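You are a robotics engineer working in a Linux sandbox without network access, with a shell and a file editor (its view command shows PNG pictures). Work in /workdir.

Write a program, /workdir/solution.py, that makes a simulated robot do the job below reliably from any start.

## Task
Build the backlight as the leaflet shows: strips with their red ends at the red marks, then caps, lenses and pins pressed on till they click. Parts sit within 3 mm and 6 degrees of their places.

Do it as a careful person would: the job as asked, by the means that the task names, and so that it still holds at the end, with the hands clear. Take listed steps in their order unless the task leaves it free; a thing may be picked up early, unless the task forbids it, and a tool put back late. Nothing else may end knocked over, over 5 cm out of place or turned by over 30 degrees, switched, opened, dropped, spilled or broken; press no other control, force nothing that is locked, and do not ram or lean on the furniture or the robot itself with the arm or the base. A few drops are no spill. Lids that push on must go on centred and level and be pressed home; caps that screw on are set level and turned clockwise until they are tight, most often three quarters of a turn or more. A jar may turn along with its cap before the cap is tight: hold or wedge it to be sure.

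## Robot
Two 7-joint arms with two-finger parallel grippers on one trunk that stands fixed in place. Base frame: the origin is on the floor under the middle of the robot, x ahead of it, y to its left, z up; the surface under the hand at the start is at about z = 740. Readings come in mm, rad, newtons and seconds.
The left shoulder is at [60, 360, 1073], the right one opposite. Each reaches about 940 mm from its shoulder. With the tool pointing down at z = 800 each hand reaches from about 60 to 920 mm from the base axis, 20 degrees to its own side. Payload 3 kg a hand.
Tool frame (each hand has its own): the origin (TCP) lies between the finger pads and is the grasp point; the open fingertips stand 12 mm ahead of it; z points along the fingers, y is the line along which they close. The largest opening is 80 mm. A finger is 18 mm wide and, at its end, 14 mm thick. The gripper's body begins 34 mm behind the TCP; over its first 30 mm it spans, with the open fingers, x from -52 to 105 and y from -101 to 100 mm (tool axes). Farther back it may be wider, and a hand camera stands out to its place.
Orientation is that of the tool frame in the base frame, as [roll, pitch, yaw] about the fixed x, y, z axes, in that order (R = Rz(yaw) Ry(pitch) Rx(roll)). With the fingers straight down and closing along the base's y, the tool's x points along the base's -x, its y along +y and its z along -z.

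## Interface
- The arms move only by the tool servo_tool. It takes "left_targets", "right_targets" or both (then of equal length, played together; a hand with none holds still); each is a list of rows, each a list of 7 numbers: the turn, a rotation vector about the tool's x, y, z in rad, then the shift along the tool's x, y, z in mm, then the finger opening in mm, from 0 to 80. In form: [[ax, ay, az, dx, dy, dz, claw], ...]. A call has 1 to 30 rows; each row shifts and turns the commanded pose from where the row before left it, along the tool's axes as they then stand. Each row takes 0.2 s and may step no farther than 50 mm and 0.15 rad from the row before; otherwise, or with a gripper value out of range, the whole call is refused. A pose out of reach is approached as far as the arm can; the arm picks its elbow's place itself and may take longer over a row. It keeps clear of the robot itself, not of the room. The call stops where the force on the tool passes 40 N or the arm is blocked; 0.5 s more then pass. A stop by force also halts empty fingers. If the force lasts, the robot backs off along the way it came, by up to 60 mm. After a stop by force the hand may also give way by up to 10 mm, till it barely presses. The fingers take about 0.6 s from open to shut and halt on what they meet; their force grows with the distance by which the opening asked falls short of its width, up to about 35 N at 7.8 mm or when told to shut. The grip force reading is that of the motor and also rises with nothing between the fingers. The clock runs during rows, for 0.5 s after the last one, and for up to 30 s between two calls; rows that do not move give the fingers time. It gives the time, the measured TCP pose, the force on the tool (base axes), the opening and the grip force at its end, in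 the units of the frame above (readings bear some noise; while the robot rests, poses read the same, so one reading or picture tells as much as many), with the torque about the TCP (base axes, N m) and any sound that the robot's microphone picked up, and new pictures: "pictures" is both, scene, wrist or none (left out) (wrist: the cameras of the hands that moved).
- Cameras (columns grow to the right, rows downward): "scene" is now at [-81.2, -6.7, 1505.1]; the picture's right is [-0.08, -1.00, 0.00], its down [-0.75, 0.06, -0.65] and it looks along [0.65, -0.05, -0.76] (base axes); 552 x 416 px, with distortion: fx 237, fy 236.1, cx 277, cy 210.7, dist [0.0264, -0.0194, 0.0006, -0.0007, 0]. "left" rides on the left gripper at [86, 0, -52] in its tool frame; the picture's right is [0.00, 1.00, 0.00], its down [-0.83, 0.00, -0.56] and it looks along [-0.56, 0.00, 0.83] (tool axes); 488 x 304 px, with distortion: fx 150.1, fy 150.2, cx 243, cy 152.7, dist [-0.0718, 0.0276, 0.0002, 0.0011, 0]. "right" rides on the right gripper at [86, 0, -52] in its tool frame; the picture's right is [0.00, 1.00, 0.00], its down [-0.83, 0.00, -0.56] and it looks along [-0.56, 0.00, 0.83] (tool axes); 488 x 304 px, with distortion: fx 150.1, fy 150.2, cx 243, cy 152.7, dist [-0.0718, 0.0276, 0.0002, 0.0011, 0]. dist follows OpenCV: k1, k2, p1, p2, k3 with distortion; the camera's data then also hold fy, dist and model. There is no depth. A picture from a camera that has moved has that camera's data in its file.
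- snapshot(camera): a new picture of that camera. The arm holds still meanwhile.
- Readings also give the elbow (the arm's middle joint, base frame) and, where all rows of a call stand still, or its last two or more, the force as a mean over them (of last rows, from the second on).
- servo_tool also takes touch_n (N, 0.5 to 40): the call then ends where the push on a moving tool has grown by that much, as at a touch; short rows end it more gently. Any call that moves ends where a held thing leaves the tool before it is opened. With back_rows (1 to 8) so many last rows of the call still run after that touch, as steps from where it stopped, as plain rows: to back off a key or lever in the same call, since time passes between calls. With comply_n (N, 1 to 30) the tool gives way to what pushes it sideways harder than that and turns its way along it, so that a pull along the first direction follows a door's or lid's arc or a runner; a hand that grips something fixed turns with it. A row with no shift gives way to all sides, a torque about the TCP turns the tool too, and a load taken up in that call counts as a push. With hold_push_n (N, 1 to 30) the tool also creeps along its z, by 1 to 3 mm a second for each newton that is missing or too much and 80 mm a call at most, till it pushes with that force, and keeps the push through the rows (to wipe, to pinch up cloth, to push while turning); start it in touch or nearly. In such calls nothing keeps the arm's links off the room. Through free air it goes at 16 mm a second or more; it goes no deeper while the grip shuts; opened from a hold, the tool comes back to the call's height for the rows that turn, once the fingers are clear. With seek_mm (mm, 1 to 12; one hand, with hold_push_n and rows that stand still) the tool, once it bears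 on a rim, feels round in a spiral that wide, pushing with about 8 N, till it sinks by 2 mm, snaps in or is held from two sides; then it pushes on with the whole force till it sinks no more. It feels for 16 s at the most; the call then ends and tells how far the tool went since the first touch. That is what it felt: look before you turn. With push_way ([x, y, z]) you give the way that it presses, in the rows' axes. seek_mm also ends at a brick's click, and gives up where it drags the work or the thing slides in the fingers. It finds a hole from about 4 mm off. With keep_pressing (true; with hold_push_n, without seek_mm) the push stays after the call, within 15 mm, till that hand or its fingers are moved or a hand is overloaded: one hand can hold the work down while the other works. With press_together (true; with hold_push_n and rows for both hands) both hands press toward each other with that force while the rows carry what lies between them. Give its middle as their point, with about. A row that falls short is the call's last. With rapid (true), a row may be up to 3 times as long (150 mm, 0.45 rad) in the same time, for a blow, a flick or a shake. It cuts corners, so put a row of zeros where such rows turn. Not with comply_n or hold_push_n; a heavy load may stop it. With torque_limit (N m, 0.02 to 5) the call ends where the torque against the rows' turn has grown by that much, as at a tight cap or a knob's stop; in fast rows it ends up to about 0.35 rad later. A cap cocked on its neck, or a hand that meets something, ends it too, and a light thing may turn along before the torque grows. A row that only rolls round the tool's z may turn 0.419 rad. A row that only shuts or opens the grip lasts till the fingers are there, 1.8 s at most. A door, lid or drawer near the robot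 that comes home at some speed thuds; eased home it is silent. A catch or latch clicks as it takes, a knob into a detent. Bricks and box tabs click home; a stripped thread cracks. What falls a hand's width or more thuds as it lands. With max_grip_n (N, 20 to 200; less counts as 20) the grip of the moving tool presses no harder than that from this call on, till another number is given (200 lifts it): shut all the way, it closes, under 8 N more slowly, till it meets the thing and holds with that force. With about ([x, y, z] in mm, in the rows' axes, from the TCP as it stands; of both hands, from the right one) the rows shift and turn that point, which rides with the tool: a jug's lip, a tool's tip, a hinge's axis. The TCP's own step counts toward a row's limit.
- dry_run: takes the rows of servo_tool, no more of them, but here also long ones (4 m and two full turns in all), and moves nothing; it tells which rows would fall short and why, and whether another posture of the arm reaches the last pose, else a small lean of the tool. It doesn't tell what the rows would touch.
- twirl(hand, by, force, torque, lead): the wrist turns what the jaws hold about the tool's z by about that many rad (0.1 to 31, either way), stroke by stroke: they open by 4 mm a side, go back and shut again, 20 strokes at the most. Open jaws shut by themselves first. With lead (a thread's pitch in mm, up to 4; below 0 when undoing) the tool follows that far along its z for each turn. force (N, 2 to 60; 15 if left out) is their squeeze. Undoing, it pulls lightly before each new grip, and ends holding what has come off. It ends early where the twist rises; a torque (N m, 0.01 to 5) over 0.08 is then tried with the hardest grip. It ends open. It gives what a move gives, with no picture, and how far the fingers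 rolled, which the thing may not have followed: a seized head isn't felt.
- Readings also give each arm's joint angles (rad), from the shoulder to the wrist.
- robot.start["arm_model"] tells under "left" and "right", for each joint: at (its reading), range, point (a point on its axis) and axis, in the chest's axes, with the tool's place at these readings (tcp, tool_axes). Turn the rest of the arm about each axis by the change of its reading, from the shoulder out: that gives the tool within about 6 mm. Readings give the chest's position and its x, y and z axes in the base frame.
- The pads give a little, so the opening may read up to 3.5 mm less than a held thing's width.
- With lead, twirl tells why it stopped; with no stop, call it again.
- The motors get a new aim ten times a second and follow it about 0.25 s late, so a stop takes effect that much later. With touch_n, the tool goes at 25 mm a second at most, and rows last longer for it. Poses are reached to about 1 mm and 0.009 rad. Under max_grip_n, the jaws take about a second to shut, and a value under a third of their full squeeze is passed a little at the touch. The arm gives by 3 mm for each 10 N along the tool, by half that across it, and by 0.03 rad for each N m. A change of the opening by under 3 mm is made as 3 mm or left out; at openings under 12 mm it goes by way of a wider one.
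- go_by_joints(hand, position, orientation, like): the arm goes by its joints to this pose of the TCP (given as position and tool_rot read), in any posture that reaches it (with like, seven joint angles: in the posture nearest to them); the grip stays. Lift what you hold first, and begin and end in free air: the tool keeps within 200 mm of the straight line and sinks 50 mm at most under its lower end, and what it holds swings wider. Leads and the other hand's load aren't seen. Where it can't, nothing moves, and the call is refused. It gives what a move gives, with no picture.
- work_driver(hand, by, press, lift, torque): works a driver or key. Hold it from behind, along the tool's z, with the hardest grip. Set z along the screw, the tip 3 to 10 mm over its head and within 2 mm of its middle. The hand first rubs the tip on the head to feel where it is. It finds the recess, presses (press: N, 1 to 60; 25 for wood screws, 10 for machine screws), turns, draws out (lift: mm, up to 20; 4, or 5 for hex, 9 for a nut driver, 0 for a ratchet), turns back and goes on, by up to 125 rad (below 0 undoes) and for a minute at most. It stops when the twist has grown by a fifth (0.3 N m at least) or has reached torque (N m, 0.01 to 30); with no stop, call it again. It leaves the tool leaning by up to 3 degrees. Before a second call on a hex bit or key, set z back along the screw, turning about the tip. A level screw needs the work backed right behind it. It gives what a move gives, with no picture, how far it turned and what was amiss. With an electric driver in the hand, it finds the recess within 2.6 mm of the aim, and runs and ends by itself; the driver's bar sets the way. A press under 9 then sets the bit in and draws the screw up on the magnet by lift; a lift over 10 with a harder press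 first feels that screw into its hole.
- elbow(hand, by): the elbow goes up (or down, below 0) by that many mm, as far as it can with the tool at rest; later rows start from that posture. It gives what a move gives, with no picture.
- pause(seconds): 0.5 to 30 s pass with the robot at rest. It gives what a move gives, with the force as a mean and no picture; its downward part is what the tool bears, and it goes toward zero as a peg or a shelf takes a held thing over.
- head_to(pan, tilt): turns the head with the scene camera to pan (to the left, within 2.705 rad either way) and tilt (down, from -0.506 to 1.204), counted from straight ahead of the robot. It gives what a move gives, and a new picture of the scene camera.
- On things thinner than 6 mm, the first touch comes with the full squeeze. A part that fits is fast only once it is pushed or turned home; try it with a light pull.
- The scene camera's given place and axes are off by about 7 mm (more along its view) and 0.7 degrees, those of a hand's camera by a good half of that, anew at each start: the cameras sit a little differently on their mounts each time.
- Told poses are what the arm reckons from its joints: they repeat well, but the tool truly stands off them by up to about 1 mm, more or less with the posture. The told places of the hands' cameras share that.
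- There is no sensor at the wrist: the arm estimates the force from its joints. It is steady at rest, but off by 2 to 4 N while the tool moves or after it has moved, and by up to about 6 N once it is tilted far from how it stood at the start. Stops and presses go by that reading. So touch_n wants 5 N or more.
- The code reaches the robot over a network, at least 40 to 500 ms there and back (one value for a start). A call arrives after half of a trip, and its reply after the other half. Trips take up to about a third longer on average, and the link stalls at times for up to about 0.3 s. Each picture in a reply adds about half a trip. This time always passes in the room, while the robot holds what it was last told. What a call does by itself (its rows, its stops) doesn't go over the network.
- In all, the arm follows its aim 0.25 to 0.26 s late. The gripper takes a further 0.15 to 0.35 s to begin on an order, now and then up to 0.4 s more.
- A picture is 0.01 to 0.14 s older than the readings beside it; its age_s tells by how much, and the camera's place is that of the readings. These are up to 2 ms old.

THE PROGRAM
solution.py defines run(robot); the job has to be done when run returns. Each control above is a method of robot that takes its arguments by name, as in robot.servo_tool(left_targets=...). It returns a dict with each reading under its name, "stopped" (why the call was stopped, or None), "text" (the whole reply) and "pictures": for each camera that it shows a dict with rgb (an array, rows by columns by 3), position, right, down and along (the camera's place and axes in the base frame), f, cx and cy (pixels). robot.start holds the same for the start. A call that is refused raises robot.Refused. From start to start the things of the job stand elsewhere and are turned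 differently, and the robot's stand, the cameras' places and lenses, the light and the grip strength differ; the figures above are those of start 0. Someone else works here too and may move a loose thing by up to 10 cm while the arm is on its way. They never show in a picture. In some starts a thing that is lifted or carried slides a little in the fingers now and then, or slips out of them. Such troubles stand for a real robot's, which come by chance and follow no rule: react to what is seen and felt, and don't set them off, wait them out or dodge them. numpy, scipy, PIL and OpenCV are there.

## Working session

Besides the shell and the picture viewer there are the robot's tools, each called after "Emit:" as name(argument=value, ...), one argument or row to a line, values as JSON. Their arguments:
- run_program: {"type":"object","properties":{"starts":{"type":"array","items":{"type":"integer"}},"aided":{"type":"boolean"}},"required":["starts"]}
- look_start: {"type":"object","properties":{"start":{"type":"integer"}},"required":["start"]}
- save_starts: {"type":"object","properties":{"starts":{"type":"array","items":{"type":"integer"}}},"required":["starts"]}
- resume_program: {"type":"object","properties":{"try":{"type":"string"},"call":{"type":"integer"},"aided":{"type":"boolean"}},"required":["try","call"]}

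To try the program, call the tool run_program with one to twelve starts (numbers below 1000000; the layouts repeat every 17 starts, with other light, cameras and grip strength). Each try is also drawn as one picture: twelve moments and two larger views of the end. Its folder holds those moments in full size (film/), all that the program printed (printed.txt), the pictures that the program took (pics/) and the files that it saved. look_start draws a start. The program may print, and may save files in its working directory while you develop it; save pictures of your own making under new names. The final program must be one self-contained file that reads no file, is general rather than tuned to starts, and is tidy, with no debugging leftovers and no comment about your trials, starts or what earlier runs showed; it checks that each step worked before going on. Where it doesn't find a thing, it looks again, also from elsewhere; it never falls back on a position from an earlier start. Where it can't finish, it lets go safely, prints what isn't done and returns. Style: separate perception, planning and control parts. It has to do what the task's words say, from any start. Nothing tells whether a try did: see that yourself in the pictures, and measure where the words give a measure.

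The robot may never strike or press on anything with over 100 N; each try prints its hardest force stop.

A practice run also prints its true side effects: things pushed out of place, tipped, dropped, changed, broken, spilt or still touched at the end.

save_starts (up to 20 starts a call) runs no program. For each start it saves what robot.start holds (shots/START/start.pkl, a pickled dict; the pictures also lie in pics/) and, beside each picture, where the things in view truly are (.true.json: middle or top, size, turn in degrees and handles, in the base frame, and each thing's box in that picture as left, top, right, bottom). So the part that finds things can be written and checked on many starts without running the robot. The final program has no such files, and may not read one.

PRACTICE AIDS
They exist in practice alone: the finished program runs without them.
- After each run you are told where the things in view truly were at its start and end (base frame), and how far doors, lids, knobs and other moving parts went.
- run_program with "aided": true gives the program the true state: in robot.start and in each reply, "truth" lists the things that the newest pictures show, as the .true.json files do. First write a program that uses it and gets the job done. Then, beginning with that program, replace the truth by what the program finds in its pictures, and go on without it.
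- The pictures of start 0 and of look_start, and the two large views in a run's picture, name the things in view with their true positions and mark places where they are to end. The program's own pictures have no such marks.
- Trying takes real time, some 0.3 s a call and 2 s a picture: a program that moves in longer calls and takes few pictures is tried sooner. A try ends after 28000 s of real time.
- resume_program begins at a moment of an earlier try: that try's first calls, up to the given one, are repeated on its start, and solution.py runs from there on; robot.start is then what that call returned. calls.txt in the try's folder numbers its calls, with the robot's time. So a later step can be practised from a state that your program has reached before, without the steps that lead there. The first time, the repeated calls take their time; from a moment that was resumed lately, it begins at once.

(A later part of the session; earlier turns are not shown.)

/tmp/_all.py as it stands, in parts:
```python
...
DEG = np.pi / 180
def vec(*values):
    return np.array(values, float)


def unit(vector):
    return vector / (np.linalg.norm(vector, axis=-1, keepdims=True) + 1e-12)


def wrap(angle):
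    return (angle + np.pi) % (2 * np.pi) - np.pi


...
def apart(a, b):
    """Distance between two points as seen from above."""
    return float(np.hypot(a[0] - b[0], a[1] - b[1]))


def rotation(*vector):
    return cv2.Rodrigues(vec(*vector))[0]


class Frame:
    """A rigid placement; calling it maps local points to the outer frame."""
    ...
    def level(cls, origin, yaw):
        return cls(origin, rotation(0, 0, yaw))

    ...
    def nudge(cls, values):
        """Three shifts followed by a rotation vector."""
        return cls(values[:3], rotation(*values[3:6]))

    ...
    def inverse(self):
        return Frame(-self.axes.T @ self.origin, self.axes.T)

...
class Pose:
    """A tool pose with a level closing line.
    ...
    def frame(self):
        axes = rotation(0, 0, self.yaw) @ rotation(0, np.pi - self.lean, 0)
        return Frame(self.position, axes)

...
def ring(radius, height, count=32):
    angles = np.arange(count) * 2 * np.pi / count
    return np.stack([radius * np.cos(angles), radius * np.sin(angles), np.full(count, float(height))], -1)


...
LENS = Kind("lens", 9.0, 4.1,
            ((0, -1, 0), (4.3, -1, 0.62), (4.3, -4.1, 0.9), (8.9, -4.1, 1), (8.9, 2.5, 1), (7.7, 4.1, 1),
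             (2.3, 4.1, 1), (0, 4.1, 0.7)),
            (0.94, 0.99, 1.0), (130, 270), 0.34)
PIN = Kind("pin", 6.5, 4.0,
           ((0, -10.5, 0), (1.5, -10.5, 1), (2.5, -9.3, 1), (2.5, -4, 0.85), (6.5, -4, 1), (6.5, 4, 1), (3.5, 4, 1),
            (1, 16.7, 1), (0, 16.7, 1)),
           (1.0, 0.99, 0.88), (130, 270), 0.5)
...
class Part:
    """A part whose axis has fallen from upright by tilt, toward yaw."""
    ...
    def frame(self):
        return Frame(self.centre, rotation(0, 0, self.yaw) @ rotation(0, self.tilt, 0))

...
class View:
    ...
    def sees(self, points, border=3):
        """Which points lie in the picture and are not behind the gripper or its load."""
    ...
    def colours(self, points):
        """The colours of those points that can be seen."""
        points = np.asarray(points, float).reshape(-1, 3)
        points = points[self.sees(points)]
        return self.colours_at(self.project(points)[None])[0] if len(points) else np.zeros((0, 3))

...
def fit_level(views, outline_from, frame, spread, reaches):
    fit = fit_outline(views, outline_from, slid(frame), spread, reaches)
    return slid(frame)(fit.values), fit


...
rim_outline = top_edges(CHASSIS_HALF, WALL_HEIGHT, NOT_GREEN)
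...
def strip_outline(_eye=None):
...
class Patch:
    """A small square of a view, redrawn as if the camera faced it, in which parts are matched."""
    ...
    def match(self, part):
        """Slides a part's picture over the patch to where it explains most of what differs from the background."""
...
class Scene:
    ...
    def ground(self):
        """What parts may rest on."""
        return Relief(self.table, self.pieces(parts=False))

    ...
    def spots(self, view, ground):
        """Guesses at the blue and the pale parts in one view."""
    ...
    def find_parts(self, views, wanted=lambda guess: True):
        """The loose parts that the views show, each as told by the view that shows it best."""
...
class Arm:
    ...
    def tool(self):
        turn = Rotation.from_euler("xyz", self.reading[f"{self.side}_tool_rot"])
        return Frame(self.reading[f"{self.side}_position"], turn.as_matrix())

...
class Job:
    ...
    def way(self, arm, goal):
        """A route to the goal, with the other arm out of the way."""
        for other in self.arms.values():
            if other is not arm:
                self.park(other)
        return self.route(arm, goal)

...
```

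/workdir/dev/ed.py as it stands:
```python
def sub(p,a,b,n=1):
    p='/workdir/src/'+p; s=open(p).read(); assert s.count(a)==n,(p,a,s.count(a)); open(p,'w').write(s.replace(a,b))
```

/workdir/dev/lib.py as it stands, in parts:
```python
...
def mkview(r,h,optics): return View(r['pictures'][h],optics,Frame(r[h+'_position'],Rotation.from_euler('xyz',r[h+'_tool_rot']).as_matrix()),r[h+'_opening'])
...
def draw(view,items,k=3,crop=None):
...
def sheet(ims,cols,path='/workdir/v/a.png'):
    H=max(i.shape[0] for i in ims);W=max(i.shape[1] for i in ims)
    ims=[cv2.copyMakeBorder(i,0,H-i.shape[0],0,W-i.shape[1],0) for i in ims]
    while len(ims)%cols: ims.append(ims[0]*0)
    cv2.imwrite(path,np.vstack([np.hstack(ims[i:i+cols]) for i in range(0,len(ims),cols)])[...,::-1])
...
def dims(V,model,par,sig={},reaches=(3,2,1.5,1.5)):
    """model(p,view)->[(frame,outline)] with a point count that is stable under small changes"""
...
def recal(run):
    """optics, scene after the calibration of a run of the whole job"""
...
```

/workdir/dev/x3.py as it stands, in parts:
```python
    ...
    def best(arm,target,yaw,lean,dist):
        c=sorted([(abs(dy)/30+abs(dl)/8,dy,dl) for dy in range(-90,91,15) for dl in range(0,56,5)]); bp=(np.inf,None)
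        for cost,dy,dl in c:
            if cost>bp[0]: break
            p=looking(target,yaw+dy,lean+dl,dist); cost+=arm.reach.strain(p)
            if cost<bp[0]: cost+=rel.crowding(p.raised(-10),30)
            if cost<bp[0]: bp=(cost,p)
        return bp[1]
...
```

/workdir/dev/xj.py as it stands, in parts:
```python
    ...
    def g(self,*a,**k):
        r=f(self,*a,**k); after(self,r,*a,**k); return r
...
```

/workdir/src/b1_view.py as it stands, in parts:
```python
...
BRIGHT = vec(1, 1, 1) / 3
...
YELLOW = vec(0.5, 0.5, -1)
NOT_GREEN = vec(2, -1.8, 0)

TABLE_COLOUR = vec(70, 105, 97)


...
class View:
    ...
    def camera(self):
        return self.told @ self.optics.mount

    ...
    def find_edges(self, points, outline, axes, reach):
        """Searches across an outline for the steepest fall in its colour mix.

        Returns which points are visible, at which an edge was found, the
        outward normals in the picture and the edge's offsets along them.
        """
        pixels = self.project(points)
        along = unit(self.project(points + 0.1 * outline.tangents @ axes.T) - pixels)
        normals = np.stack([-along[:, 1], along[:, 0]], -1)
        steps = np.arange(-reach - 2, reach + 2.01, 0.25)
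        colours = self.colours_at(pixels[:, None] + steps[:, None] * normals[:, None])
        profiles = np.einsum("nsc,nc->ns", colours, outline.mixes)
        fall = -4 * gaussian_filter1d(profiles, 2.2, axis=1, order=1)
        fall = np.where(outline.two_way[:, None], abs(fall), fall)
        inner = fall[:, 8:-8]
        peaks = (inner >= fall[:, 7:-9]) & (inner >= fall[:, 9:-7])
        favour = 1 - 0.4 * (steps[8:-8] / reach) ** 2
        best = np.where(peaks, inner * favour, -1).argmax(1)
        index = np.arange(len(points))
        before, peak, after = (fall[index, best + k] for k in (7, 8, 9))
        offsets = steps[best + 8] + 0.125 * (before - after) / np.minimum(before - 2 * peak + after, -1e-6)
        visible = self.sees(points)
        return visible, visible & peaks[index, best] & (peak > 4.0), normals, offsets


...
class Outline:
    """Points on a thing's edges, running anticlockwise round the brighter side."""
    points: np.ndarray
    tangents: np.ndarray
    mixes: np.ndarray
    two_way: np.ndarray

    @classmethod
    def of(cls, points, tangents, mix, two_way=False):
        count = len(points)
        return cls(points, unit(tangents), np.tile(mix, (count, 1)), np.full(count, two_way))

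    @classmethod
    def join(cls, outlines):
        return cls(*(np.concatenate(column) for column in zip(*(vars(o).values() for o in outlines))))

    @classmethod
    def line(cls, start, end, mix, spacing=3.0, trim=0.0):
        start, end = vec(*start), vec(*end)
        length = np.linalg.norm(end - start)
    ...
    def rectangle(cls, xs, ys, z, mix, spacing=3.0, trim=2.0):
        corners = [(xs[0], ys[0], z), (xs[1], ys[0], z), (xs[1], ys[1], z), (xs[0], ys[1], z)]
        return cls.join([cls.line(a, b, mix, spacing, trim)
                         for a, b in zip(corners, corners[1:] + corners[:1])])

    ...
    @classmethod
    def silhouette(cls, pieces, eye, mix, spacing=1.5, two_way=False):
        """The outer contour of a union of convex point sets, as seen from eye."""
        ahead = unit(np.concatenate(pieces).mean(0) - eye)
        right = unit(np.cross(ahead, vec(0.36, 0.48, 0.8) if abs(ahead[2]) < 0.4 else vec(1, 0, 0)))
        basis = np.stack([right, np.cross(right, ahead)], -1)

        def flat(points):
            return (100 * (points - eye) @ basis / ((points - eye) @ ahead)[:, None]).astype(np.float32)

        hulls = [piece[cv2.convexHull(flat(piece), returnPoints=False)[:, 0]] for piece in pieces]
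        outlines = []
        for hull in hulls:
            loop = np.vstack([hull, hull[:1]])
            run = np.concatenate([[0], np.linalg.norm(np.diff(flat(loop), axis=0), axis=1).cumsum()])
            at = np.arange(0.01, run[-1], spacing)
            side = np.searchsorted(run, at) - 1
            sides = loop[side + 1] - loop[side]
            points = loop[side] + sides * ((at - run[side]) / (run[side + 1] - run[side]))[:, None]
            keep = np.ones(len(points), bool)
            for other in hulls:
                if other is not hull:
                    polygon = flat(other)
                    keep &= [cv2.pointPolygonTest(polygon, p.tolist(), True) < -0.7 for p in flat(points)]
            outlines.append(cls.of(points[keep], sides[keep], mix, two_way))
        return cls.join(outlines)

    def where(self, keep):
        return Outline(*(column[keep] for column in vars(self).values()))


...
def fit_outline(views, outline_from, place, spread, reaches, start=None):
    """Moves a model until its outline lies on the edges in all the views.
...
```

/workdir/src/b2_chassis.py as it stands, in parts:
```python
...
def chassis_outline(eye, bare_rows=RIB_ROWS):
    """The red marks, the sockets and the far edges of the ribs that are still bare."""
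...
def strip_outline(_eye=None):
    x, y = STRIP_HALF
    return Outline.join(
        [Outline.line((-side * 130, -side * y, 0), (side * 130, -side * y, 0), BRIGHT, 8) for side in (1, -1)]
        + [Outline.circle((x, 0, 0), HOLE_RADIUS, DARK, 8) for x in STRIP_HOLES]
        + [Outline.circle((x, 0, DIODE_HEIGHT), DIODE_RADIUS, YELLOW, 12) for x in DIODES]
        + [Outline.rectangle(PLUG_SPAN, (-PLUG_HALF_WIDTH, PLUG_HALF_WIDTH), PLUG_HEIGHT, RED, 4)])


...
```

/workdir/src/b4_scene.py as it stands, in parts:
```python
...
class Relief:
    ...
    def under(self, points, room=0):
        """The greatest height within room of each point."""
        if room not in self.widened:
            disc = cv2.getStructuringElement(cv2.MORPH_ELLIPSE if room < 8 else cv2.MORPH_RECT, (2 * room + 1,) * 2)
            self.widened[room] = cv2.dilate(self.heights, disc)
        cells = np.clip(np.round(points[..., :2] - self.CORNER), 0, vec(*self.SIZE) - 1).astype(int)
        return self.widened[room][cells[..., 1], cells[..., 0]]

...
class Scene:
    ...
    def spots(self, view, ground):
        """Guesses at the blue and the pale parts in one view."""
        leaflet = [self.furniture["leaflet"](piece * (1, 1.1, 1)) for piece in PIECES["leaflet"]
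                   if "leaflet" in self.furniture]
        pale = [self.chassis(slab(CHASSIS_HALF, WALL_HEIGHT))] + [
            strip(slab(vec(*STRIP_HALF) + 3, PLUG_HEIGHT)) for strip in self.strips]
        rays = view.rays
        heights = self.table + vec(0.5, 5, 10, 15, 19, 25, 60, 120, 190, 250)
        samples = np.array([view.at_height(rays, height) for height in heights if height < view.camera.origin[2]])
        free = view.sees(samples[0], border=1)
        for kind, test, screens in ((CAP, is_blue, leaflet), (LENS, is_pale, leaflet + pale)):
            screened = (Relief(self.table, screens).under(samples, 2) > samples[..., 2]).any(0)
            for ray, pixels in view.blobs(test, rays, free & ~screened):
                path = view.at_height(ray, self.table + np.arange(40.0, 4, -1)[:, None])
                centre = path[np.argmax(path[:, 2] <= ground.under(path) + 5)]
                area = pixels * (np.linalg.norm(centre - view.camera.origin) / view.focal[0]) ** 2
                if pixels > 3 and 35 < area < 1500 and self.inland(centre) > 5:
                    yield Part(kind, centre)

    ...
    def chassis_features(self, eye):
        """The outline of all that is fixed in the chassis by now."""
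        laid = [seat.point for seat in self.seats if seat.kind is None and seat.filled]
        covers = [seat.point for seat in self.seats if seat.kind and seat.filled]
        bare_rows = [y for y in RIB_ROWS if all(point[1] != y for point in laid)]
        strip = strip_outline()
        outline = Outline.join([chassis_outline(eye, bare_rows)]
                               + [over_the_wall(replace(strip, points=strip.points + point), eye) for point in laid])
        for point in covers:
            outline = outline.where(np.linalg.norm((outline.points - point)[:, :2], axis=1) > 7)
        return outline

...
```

View /workdir/v/a.png

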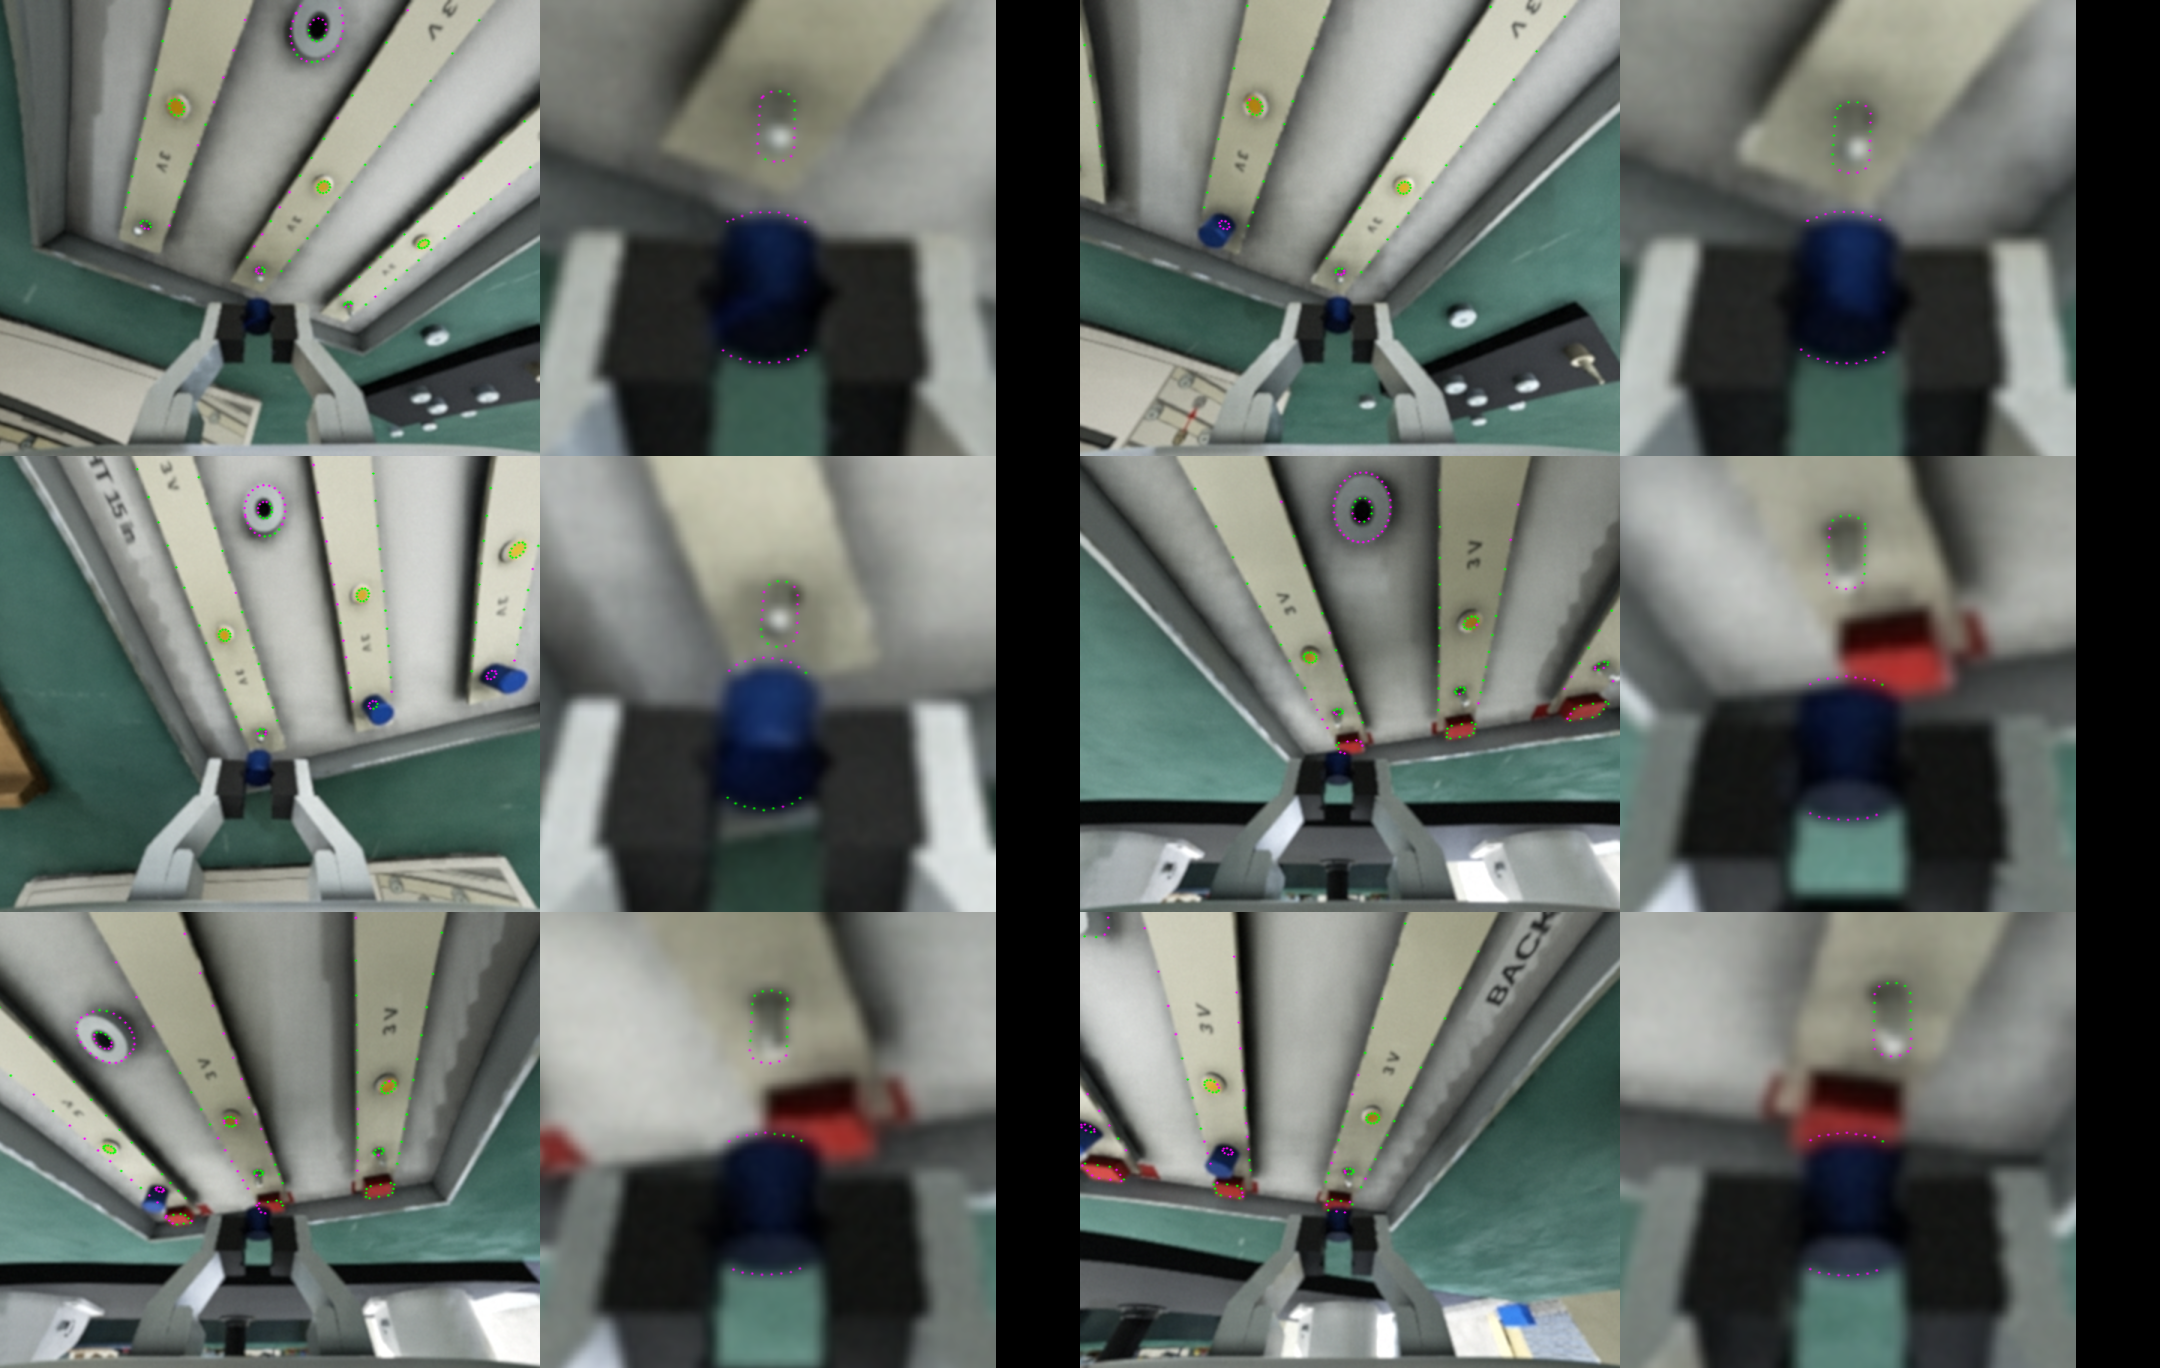

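```bash
cd /workdir; cat > dev/t8.py <<'EOF'
exec(open('/workdir/dev/lib.py').read())
L,O,sc=recal('012_start0')
ims=[]
for i,c in ((356,(792,376.3,745.1)),(357,(653.5,158.9,745.1)),(393,(690.1,358.4,745.1)),(394,(609.7,246.2,757.1)),(444,(653.1,159.4,745.1)),(494,(680.5,401.1,745.1)),(265,(607.9,290.2,757.2)),(462,(469,292,747.7))):
    v=mkview(L[i][2],'left',O['left']); c=vec(*c)
    p=Patch(v,Part(LENS,c),6)
    print(i,[(k.name,t,round(s.gain/1e4),round(float(s.quality),2)) for k,t in ((LENS,0),(LENS,np.pi),(PIN,0)) for s in [p.match(Part(k,c,0,t))]])
    ims.append(draw(v,[],k=6,crop=(c,25)))
sheet(ims,4)
EOF
python3 dev/t8.py
```

```text
356 [('lens', 0, 1270, 0.97), ('lens', 3.141592653589793, 1184, 0.9), ('pin', 0, 874, 0.68)]
357 [('lens', 0, 1189, 0.95), ('lens', 3.141592653589793, 1087, 0.87), ('pin', 0, 856, 0.71)]
393 [('lens', 0, 1232, 0.96), ('lens', 3.141592653589793, 1130, 0.88), ('pin', 0, 910, 0.73)]
394 [('lens', 0, 619, 0.62), ('lens', 3.141592653589793, 424, 0.43), ('pin', 0, 956, 0.97)]
444 [('lens', 0, 1232, 0.96), ('lens', 3.141592653589793, 1143, 0.89), ('pin', 0, 874, 0.7)]
494 [('lens', 0, 902, 0.95), ('lens', 3.141592653589793, 830, 0.87), ('pin', 0, 632, 0.69)]
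265 [('lens', 0, 2078, 0.99), ('lens', 3.141592653589793, 1984, 0.94), ('pin', 0, 1456, 0.7)]
462 [('lens', 0, 317, 0.42), ('lens', 3.141592653589793, 150, 0.21), ('pin', 0, 414, 0.63)]
```

View /workdir/v/a.png

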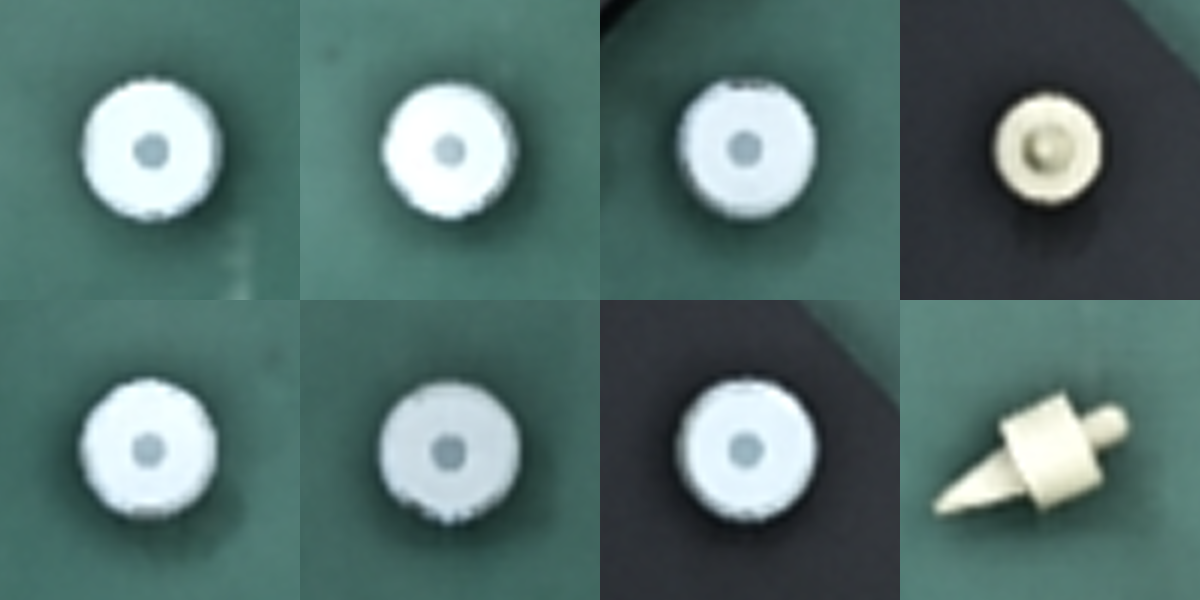

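```bash
cd /workdir; cat > dev/t8.py <<'EOF'
exec(open('/workdir/dev/lib.py').read())
L,O,sc=recal('012_start0')
print([(p.kind.name,p.centre.round(1),round(p.tilt/DEG)) for p in sc.parts]); print(O['left'].gain,O['right'].gain)
for i,c in ((356,(792,376.3,745.1)),(357,(653.5,158.9,745.1)),(494,(680.5,401.1,745.1))):
    v=mkview(L[i][2],'left',O['left']); c=vec(*c)
    print(i,v.colours(c+ring(6,4,4)), v.sees(c+ring(12,0,6)),[(g.centre) for g in sc.spots(v,sc.ground()) if apart(g.centre,c)<60])
    print([(p.kind.name,p.centre.round(1),round(p.tilt/DEG)) for p in sc.find_parts([v],lambda g: apart(g.centre,c)<50)])
EOF
python3 dev/t8.py
```

```text
[('pin', array([652.8, 159. , 745.1]), 0), ('pin', array([689.6, 357.9, 745.1]), 0), ('pin', array([745.6, 380.5, 745.1]), 0), ('cap', array([ 707.3, -400.8,  759.1]), 90), ('cap', array([ 495.7, -369.8,  746.6]), 0), ('cap', array([ 761.2, -405.2,  758.6]), 0), ('pin', array([791.4, 377.3, 745.1]), 0), ('cap', array([ 562.5, -460.6,  746.6]), 0), ('cap', array([ 614.3, -529.3,  746.6]), 0), ('pin', array([468.2, 292.4, 747.6]), 90), ('lens', array([701.3, 228.8, 757.2]), 0), ('cap', array([ 805.3, -532.7,  747.1]), 90), ('pin', array([609.1, 246.5, 757.1]), 0), ('lens', array([534.4, 255.4, 745.2]), 0), ('lens', array([804.7, 232.3, 745.2]), 0), ('lens', array([655.2, 270.7, 757.2]), 0), ('lens', array([701. , 270.7, 757.2]), 0), ('pin', array([ 645.4, -403.7,  760.6]), 50), ('lens', array([996. , 264.1, 750.1]), 90), ('pin', array([ 957.4, -323.1,  748.7]), 120)]
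[0.95 0.92 0.92] [1.06 1.05 1.06]
356 [[229.6  235.28 234.02]
 [228.92 235.51 233.86]
 [226.22 235.68 234.04]
 [228.15 235.68 234.04]] [ True  True  True  True  True  True] [array([758.51, 379.25, 781.1 ]), array([792.01, 376.76, 781.1 ])]
[('pin', array([792. , 376.3, 745.1]), 0), ('lens', array([747. , 380.7, 750.9]), 120)]
357 [[225.6  234.88 234.04]
 [234.11 235.68 234.04]
 [240.09 235.68 234.04]
 [240.21 235.68 234.04]] [ True  True  True  True  True  True] [array([705.41, 160.9 , 781.1 ]), array([655.48, 159.53, 781.1 ])]
[('pin', array([653.5, 158.9, 745.1]), 0)]
494 [[189.27 199.73 206.2 ]
 [186.98 197.7  203.77]
 [193.69 204.52 210.24]
 [194.55 203.99 210.61]] [ True  True  True  True  True  True] [array([680.55, 401.38, 781.1 ])]
[('pin', array([680.5, 401. , 745.1]), 0)]
```

```bash
cd /workdir; cat dev/ed.py; cat > /tmp/e.py <<'EOF'
exec(open('/workdir/dev/ed.py').read())
sub('b4_scene.py',"np.arange(40.0, 4, -1)[:, None])","np.arange(40.0, 3, -1)[:, None])")
sub('b4_scene.py',"ground.under(path) + 5)]","ground.under(path) + 5.5)]")
sub('b1_view.py','''NOT_GREEN = vec(2, -1.8, 0)
''','''NOT_GREEN = vec(2, -1.8, 0)
# Stands for an outline whose inside may differ from its outside in any way.
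ANY = np.zeros(3)
''')
sub('b1_view.py','''        profiles = np.einsum("nsc,nc->ns", colours, outline.mixes)
        fall = -4 * gaussian_filter1d(profiles, 2.2, axis=1, order=1)
        fall = np.where(outline.two_way[:, None], abs(fall), fall)
''','''        falls = -4 * gaussian_filter1d(colours, 2.2, axis=1, order=1)
        fall = np.where(outline.mixes.any(1)[:, None], np.einsum("nsc,nc->ns", falls, outline.mixes),
                        np.hypot(falls @ BRIGHT * 0.7, falls @ YELLOW * 1.5))
''')
sub('b1_view.py','''    two_way: np.ndarray

    @classmethod
    def of(cls, points, tangents, mix, two_way=False):
        count = len(points)
        return cls(points, unit(tangents), np.tile(mix, (count, 1)), np.full(count, two_way))
''','''
    @classmethod
    def of(cls, points, tangents, mix):
        return cls(points, unit(tangents), np.tile(mix, (len(points), 1)))
''')
sub('b1_view.py',"spacing=1.5, two_way=False):","spacing=1.5):")
sub('b1_view.py',"sides[keep], mix, two_way))","sides[keep], mix))")
sub('b2_chassis.py',"(side * 130, -side * y, 0), BRIGHT, 8)","(side * 130, -side * y, 0), ANY, 8)")
EOF
python3 /tmp/e.py
cat > dev/t8.py <<'EOF'
exec(open('/workdir/dev/lib.py').read())
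import re
for run in ('012_start0','012_start3','012_start6','012_start14'):
    L,O,sc=recal(run); D=open(f'/workdir/runs/{run}/detail.txt').read()
    calls=[int(x) for x in re.findall(r'\[(\d+)\|[\d.]+\]   in hand',D)]
    out=[]
    for i in calls:
        q=L[i][2]; v=mkview(q,'right',O['right']); best=None
        for flip in (0,np.pi):
          for off in (0,18,-18,64,-64):
            g=v.tool@Pose(vec(off,0,7.5),flip,0).frame.inverse()
            fit=fit_outline([v],strip_outline,lambda x,_v:g@Frame.nudge(x),(3,0.3,1.5,0.01,0.03,0.003),(5,3,2,2))
            if best is None or fit.support>best[0].support: best=(fit,g@Frame.nudge(fit.values),flip,off)
            if off==0 and flip==0: first=fit
        wrong=[fit_outline([v],strip_outline,lambda x,_v:best[1]@Frame((dx,0,dz),rotation(0,sw*DEG,0))@Frame.nudge(x),(3,0.3,1.5,0.01,0.03,0.003),(5,3,2,2)) for dx,dz,sw in ((12,0,0),(0,0,8),(0,5,0))]
        out.append(f'{i}:{best[0].support:.2f}/{best[0].count} '+','.join(f'{w.support:.2f}' for w in wrong))
    print(run,' | '.join(out))
    if run=='012_start0':
        V=[mkview(L[i][2],'right',O['right']) for i in (53,54,98,99,116,117,121)]
        def model(p,v):
            f=Frame.level((p['x'],p['y'],741.1),p['yaw']*DEG)
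            bare=chassis_outline(f.inverse()(v.camera.origin))
            k=1
            rim=Outline.rectangle((-p['a'],p['a']),(-p['b'],p['b']),p['h'],NOT_GREEN,spacing=8,trim=6)
            return [(f,bare),(f,rim)]
        dims(V,model,dict(x=563.1,y=-34,yaw=16.9,a=171.8,b=103.7,h=19.3))
EOF
python3 dev/t8.py
```

```text
def sub(p,a,b,n=1):
    p='/workdir/src/'+p; s=open(p).read(); assert s.count(a)==n,(p,a,s.count(a)); open(p,'w').write(s.replace(a,b))
012_start0 31:0.95/70 0.60,0.95,0.93 | 53:0.92/68 0.59,0.40,0.93 | 54:0.95/69 0.66,0.39,0.96 | 74:0.93/69 0.67,0.44,0.92 | 98:0.95/71 0.65,0.43,0.95 | 99:0.96/72 0.68,0.79,0.97 | 116:0.97/73 0.65,0.44,0.97 | 117:0.99/74 0.66,0.44,0.99 | 125:0.95/71 0.68,0.39,0.99 | 126:0.96/72 0.64,0.37,0.96 | 134:0.92/70 0.61,0.91,0.95 | 135:0.93/70 0.66,0.51,0.93
x=563.26±0.05 y=-34.04±0.04 yaw=16.74±0.03 a=172.96±0.18 b=103.65±0.08 h=19.29±0.07 n 766 med 0.34
012_start3 29:0.86/65 0.67,0.37,0.86 | 51:0.87/67 0.88,0.47,0.87 | 52:0.95/72 0.92,0.32,0.92 | 60:0.86/65 0.68,0.28,0.89 | 88:0.89/68 0.69,0.26,0.89 | 112:0.91/69 0.78,0.27,0.89 | 134:0.91/74 0.70,0.90,0.93 | 156:0.89/68 0.92,0.58,0.91 | 178:0.88/67 0.89,0.29,0.91 | 218:0.88/67 0.83,0.28,0.89
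012_start6 31:0.86/50 0.55,0.82,0.86 | 32:0.91/52 0.55,0.95,0.89 | 41:0.97/56 0.54,0.97,0.95 | 63:0.98/56 0.55,0.96,0.98 | 87:0.89/51 0.54,0.95,0.88 | 109:0.88/59 0.57,0.35,0.87
012_start14 29:0.83/48 0.54,0.81,0.84 | 71:0.95/63 0.56,0.33,0.95 | 95:0.90/57 0.50,0.40,0.92 | 96:0.95/59 0.54,0.37,0.95 | 104:0.98/63 0.54,0.33,0.98 | 154:1.00/57 0.52,0.98,1.00 | 171:0.98/63 0.58,0.43,0.98 | 187:0.96/53 0.55,0.94,0.92 | 211:0.97/62 0.48,0.38,0.98 | 228:0.97/63 0.55,0.98,0.97
```

```bash
cd /workdir; cat > /tmp/e.py <<'EOF'
exec(open('/workdir/dev/ed.py').read())
sub('b4_scene.py','''        strip = strip_outline()
        outline = Outline.join([chassis_outline(eye, bare_rows)]
''','''        strip, rim = strip_outline(), rim_outline(eye)
        steep = unit(eye - rim.points)[:, 2] > 0.5
        outline = Outline.join([chassis_outline(eye, bare_rows), rim.where(steep)]
''')
EOF
python3 /tmp/e.py
cat > dev/t8.py <<'EOF'
exec(open('/workdir/dev/lib.py').read())
import re
for run in ('012_start0','012_start3','012_start6','012_start14'):
    L,O,sc=recal(run); D=open(f'/workdir/runs/{run}/detail.txt').read()
    calls=[int(x) for x in re.findall(r'\[(\d+)\|[\d.]+\]   in hand',D)]
    out=[]; C=sc.chassis
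    for i in calls:
        q=L[i][2]; v=mkview(q,'right',O['right']); v.load_boxes=[(vec(-150,-10,0),vec(150,10,10))]
        for s in sc.seats[:3]: s.filled=any('diode strip' in t['name'] and t['centre'][2]<757 and apart(t['centre'],C(s.point))<5 for t in q['truth'])
        f,fit=fit_level([v],sc.chassis_features,C,(2,2,0.7,0.01),(6,4,2,2))
        out.append(f'{i}:{fit.support:.2f}/{fit.count} {f.origin[0]-C.origin[0]:.1f},{f.origin[1]-C.origin[1]:.1f},{f.origin[2]-C.origin[2]:.1f},{wrap(f.yaw-C.yaw)/DEG:.2f}')
    print(run,' | '.join(out))
EOF
python3 dev/t8.py
```

```text
012_start0 31:0.65/75 0.4,-0.9,0.0,-0.07 | 53:0.68/78 0.3,-0.6,0.0,-0.06 | 54:0.59/46 0.6,-0.7,0.2,-0.10 | 74:0.71/76 0.5,-0.7,0.1,-0.06 | 98:0.63/74 0.5,-0.4,-0.1,-0.07 | 99:0.58/49 0.5,-0.9,0.0,-0.16 | 116:0.71/81 0.4,-0.6,-0.2,-0.10 | 117:0.55/42 0.4,-0.9,-0.0,-0.06 | 125:0.93/170 -0.0,-0.3,-0.2,0.01 | 126:0.85/112 0.0,-0.3,0.0,-0.13 | 134:0.91/233 -0.2,-0.1,-0.2,-0.11 | 135:0.78/151 -0.2,-0.3,0.3,-0.19
012_start3 29:0.96/107 0.2,-0.1,-0.1,-0.09 | 51:0.96/106 0.2,-0.1,0.1,-0.10 | 52:0.81/90 0.3,-0.2,0.2,-0.13 | 60:0.93/163 0.4,-0.0,-0.1,-0.59 | 88:0.91/166 0.3,0.0,0.0,-0.12 | 112:0.92/146 0.4,-0.1,0.1,-0.15 | 134:0.91/164 0.4,0.1,-0.0,-0.11 | 156:0.87/147 0.2,0.2,-0.1,-0.11 | 178:0.88/149 0.2,0.4,-0.0,-0.08 | 218:0.89/159 0.4,0.1,-0.1,-0.13
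012_start6 31:0.92/102 -0.9,0.1,0.3,0.06 | 32:0.85/91 -0.8,0.0,0.5,0.04 | 41:0.85/145 0.1,-0.0,0.5,-0.10 | 63:0.83/141 -0.0,0.0,0.5,-0.16 | 87:0.82/143 0.3,0.2,0.5,-0.15 | 109:0.81/134 0.1,0.2,0.8,-0.15
012_start14 29:0.73/77 -0.1,-1.3,-0.4,-0.14 | 71:0.68/74 -0.3,-1.0,-0.2,-0.13 | 95:0.87/103 -0.1,0.1,-0.2,-0.01 | 96:0.81/91 0.3,-0.1,0.0,-0.15 | 104:0.73/83 -0.7,-1.1,-0.2,-0.08 | 154:0.66/77 -0.0,-3.7,0.1,0.02 | 171:0.61/71 -0.3,-3.5,0.0,0.04 | 187:0.62/72 -0.2,-3.7,0.2,0.07 | 211:0.70/79 -0.0,-3.6,-0.0,0.06 | 228:0.69/79 0.2,-3.5,0.1,0.08
```

```bash
cd /workdir; cat > dev/t8.py <<'EOF'
exec(open('/workdir/dev/lib.py').read())
ims=[]
for run,calls in (('012_start0',(53,117)),('012_start14',(29,96,100,154))):
    L,O,sc=recal(run); C=sc.chassis
    for i in calls:
        q=L[i][2]; v=mkview(q,'right',O['right']); v.load_boxes=[(vec(-150,-10,0),vec(150,10,10))]*(i!=100)
        for s in sc.seats[:3]: s.filled=any('diode strip' in t['name'] and t['centre'][2]<757 and apart(t['centre'],C(s.point))<5 for t in q['truth'])
        f,fit=fit_level([v],sc.chassis_features,C,(2,2,0.7,0.01),(6,4,2,2))
        ims.append(draw(v,[(f,sc.chassis_features)],k=2)[:500])
        print(i,[(t['centre'],t['tilt'],t['yaw']) for t in q['truth'] if t['name'] in ('diode strip','backlight chassis')])
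sheet(ims,2)
EOF
python3 dev/t8.py
```

```text
53 [([563.0, -34.0, 750.0], 0, 17.0), ([673.0, -222.0, 762.0], 0, 0.0), ([545.0, 24.0, 805.0], 1, 17.0), ([673.0, -322.0, 762.0], 0, 0.0)]
117 [([563.0, -34.0, 750.0], 0, 17.0), ([673.0, -222.0, 762.0], 0, 0.0), ([673.0, -272.0, 762.0], 0, 0.0), ([545.0, 23.0, 774.0], 0, 17.0)]
29 [([694.0, -2.0, 750.0], 0, -170.0), ([685.0, 57.0, 806.0], 0, -170.0), ([689.0, -251.0, 762.0], 0, 0.0), ([688.0, -301.0, 762.0], 0, 0.0)]
96 [([694.0, -2.0, 750.0], 0, -170.0), ([689.0, -200.0, 762.0], 0, 0.0), ([685.0, -99.0, 763.0], 2, 94.0), ([684.0, 58.0, 775.0], 0, -170.0)]
100 [([694.0, -2.0, 750.0], 0, -170.0), ([689.0, -200.0, 762.0], 0, 0.0), ([685.0, -98.0, 763.0], 3, 94.0), ([683.0, 58.0, 757.0], 12, -170.0)]
154 [([694.0, -5.0, 750.0], 0, -170.0), ([696.0, 0.0, 807.0], 0, -170.0), ([658.0, -98.0, 763.0], 3, 83.0), ([683.0, 67.0, 754.0], 13, -176.0)]
```

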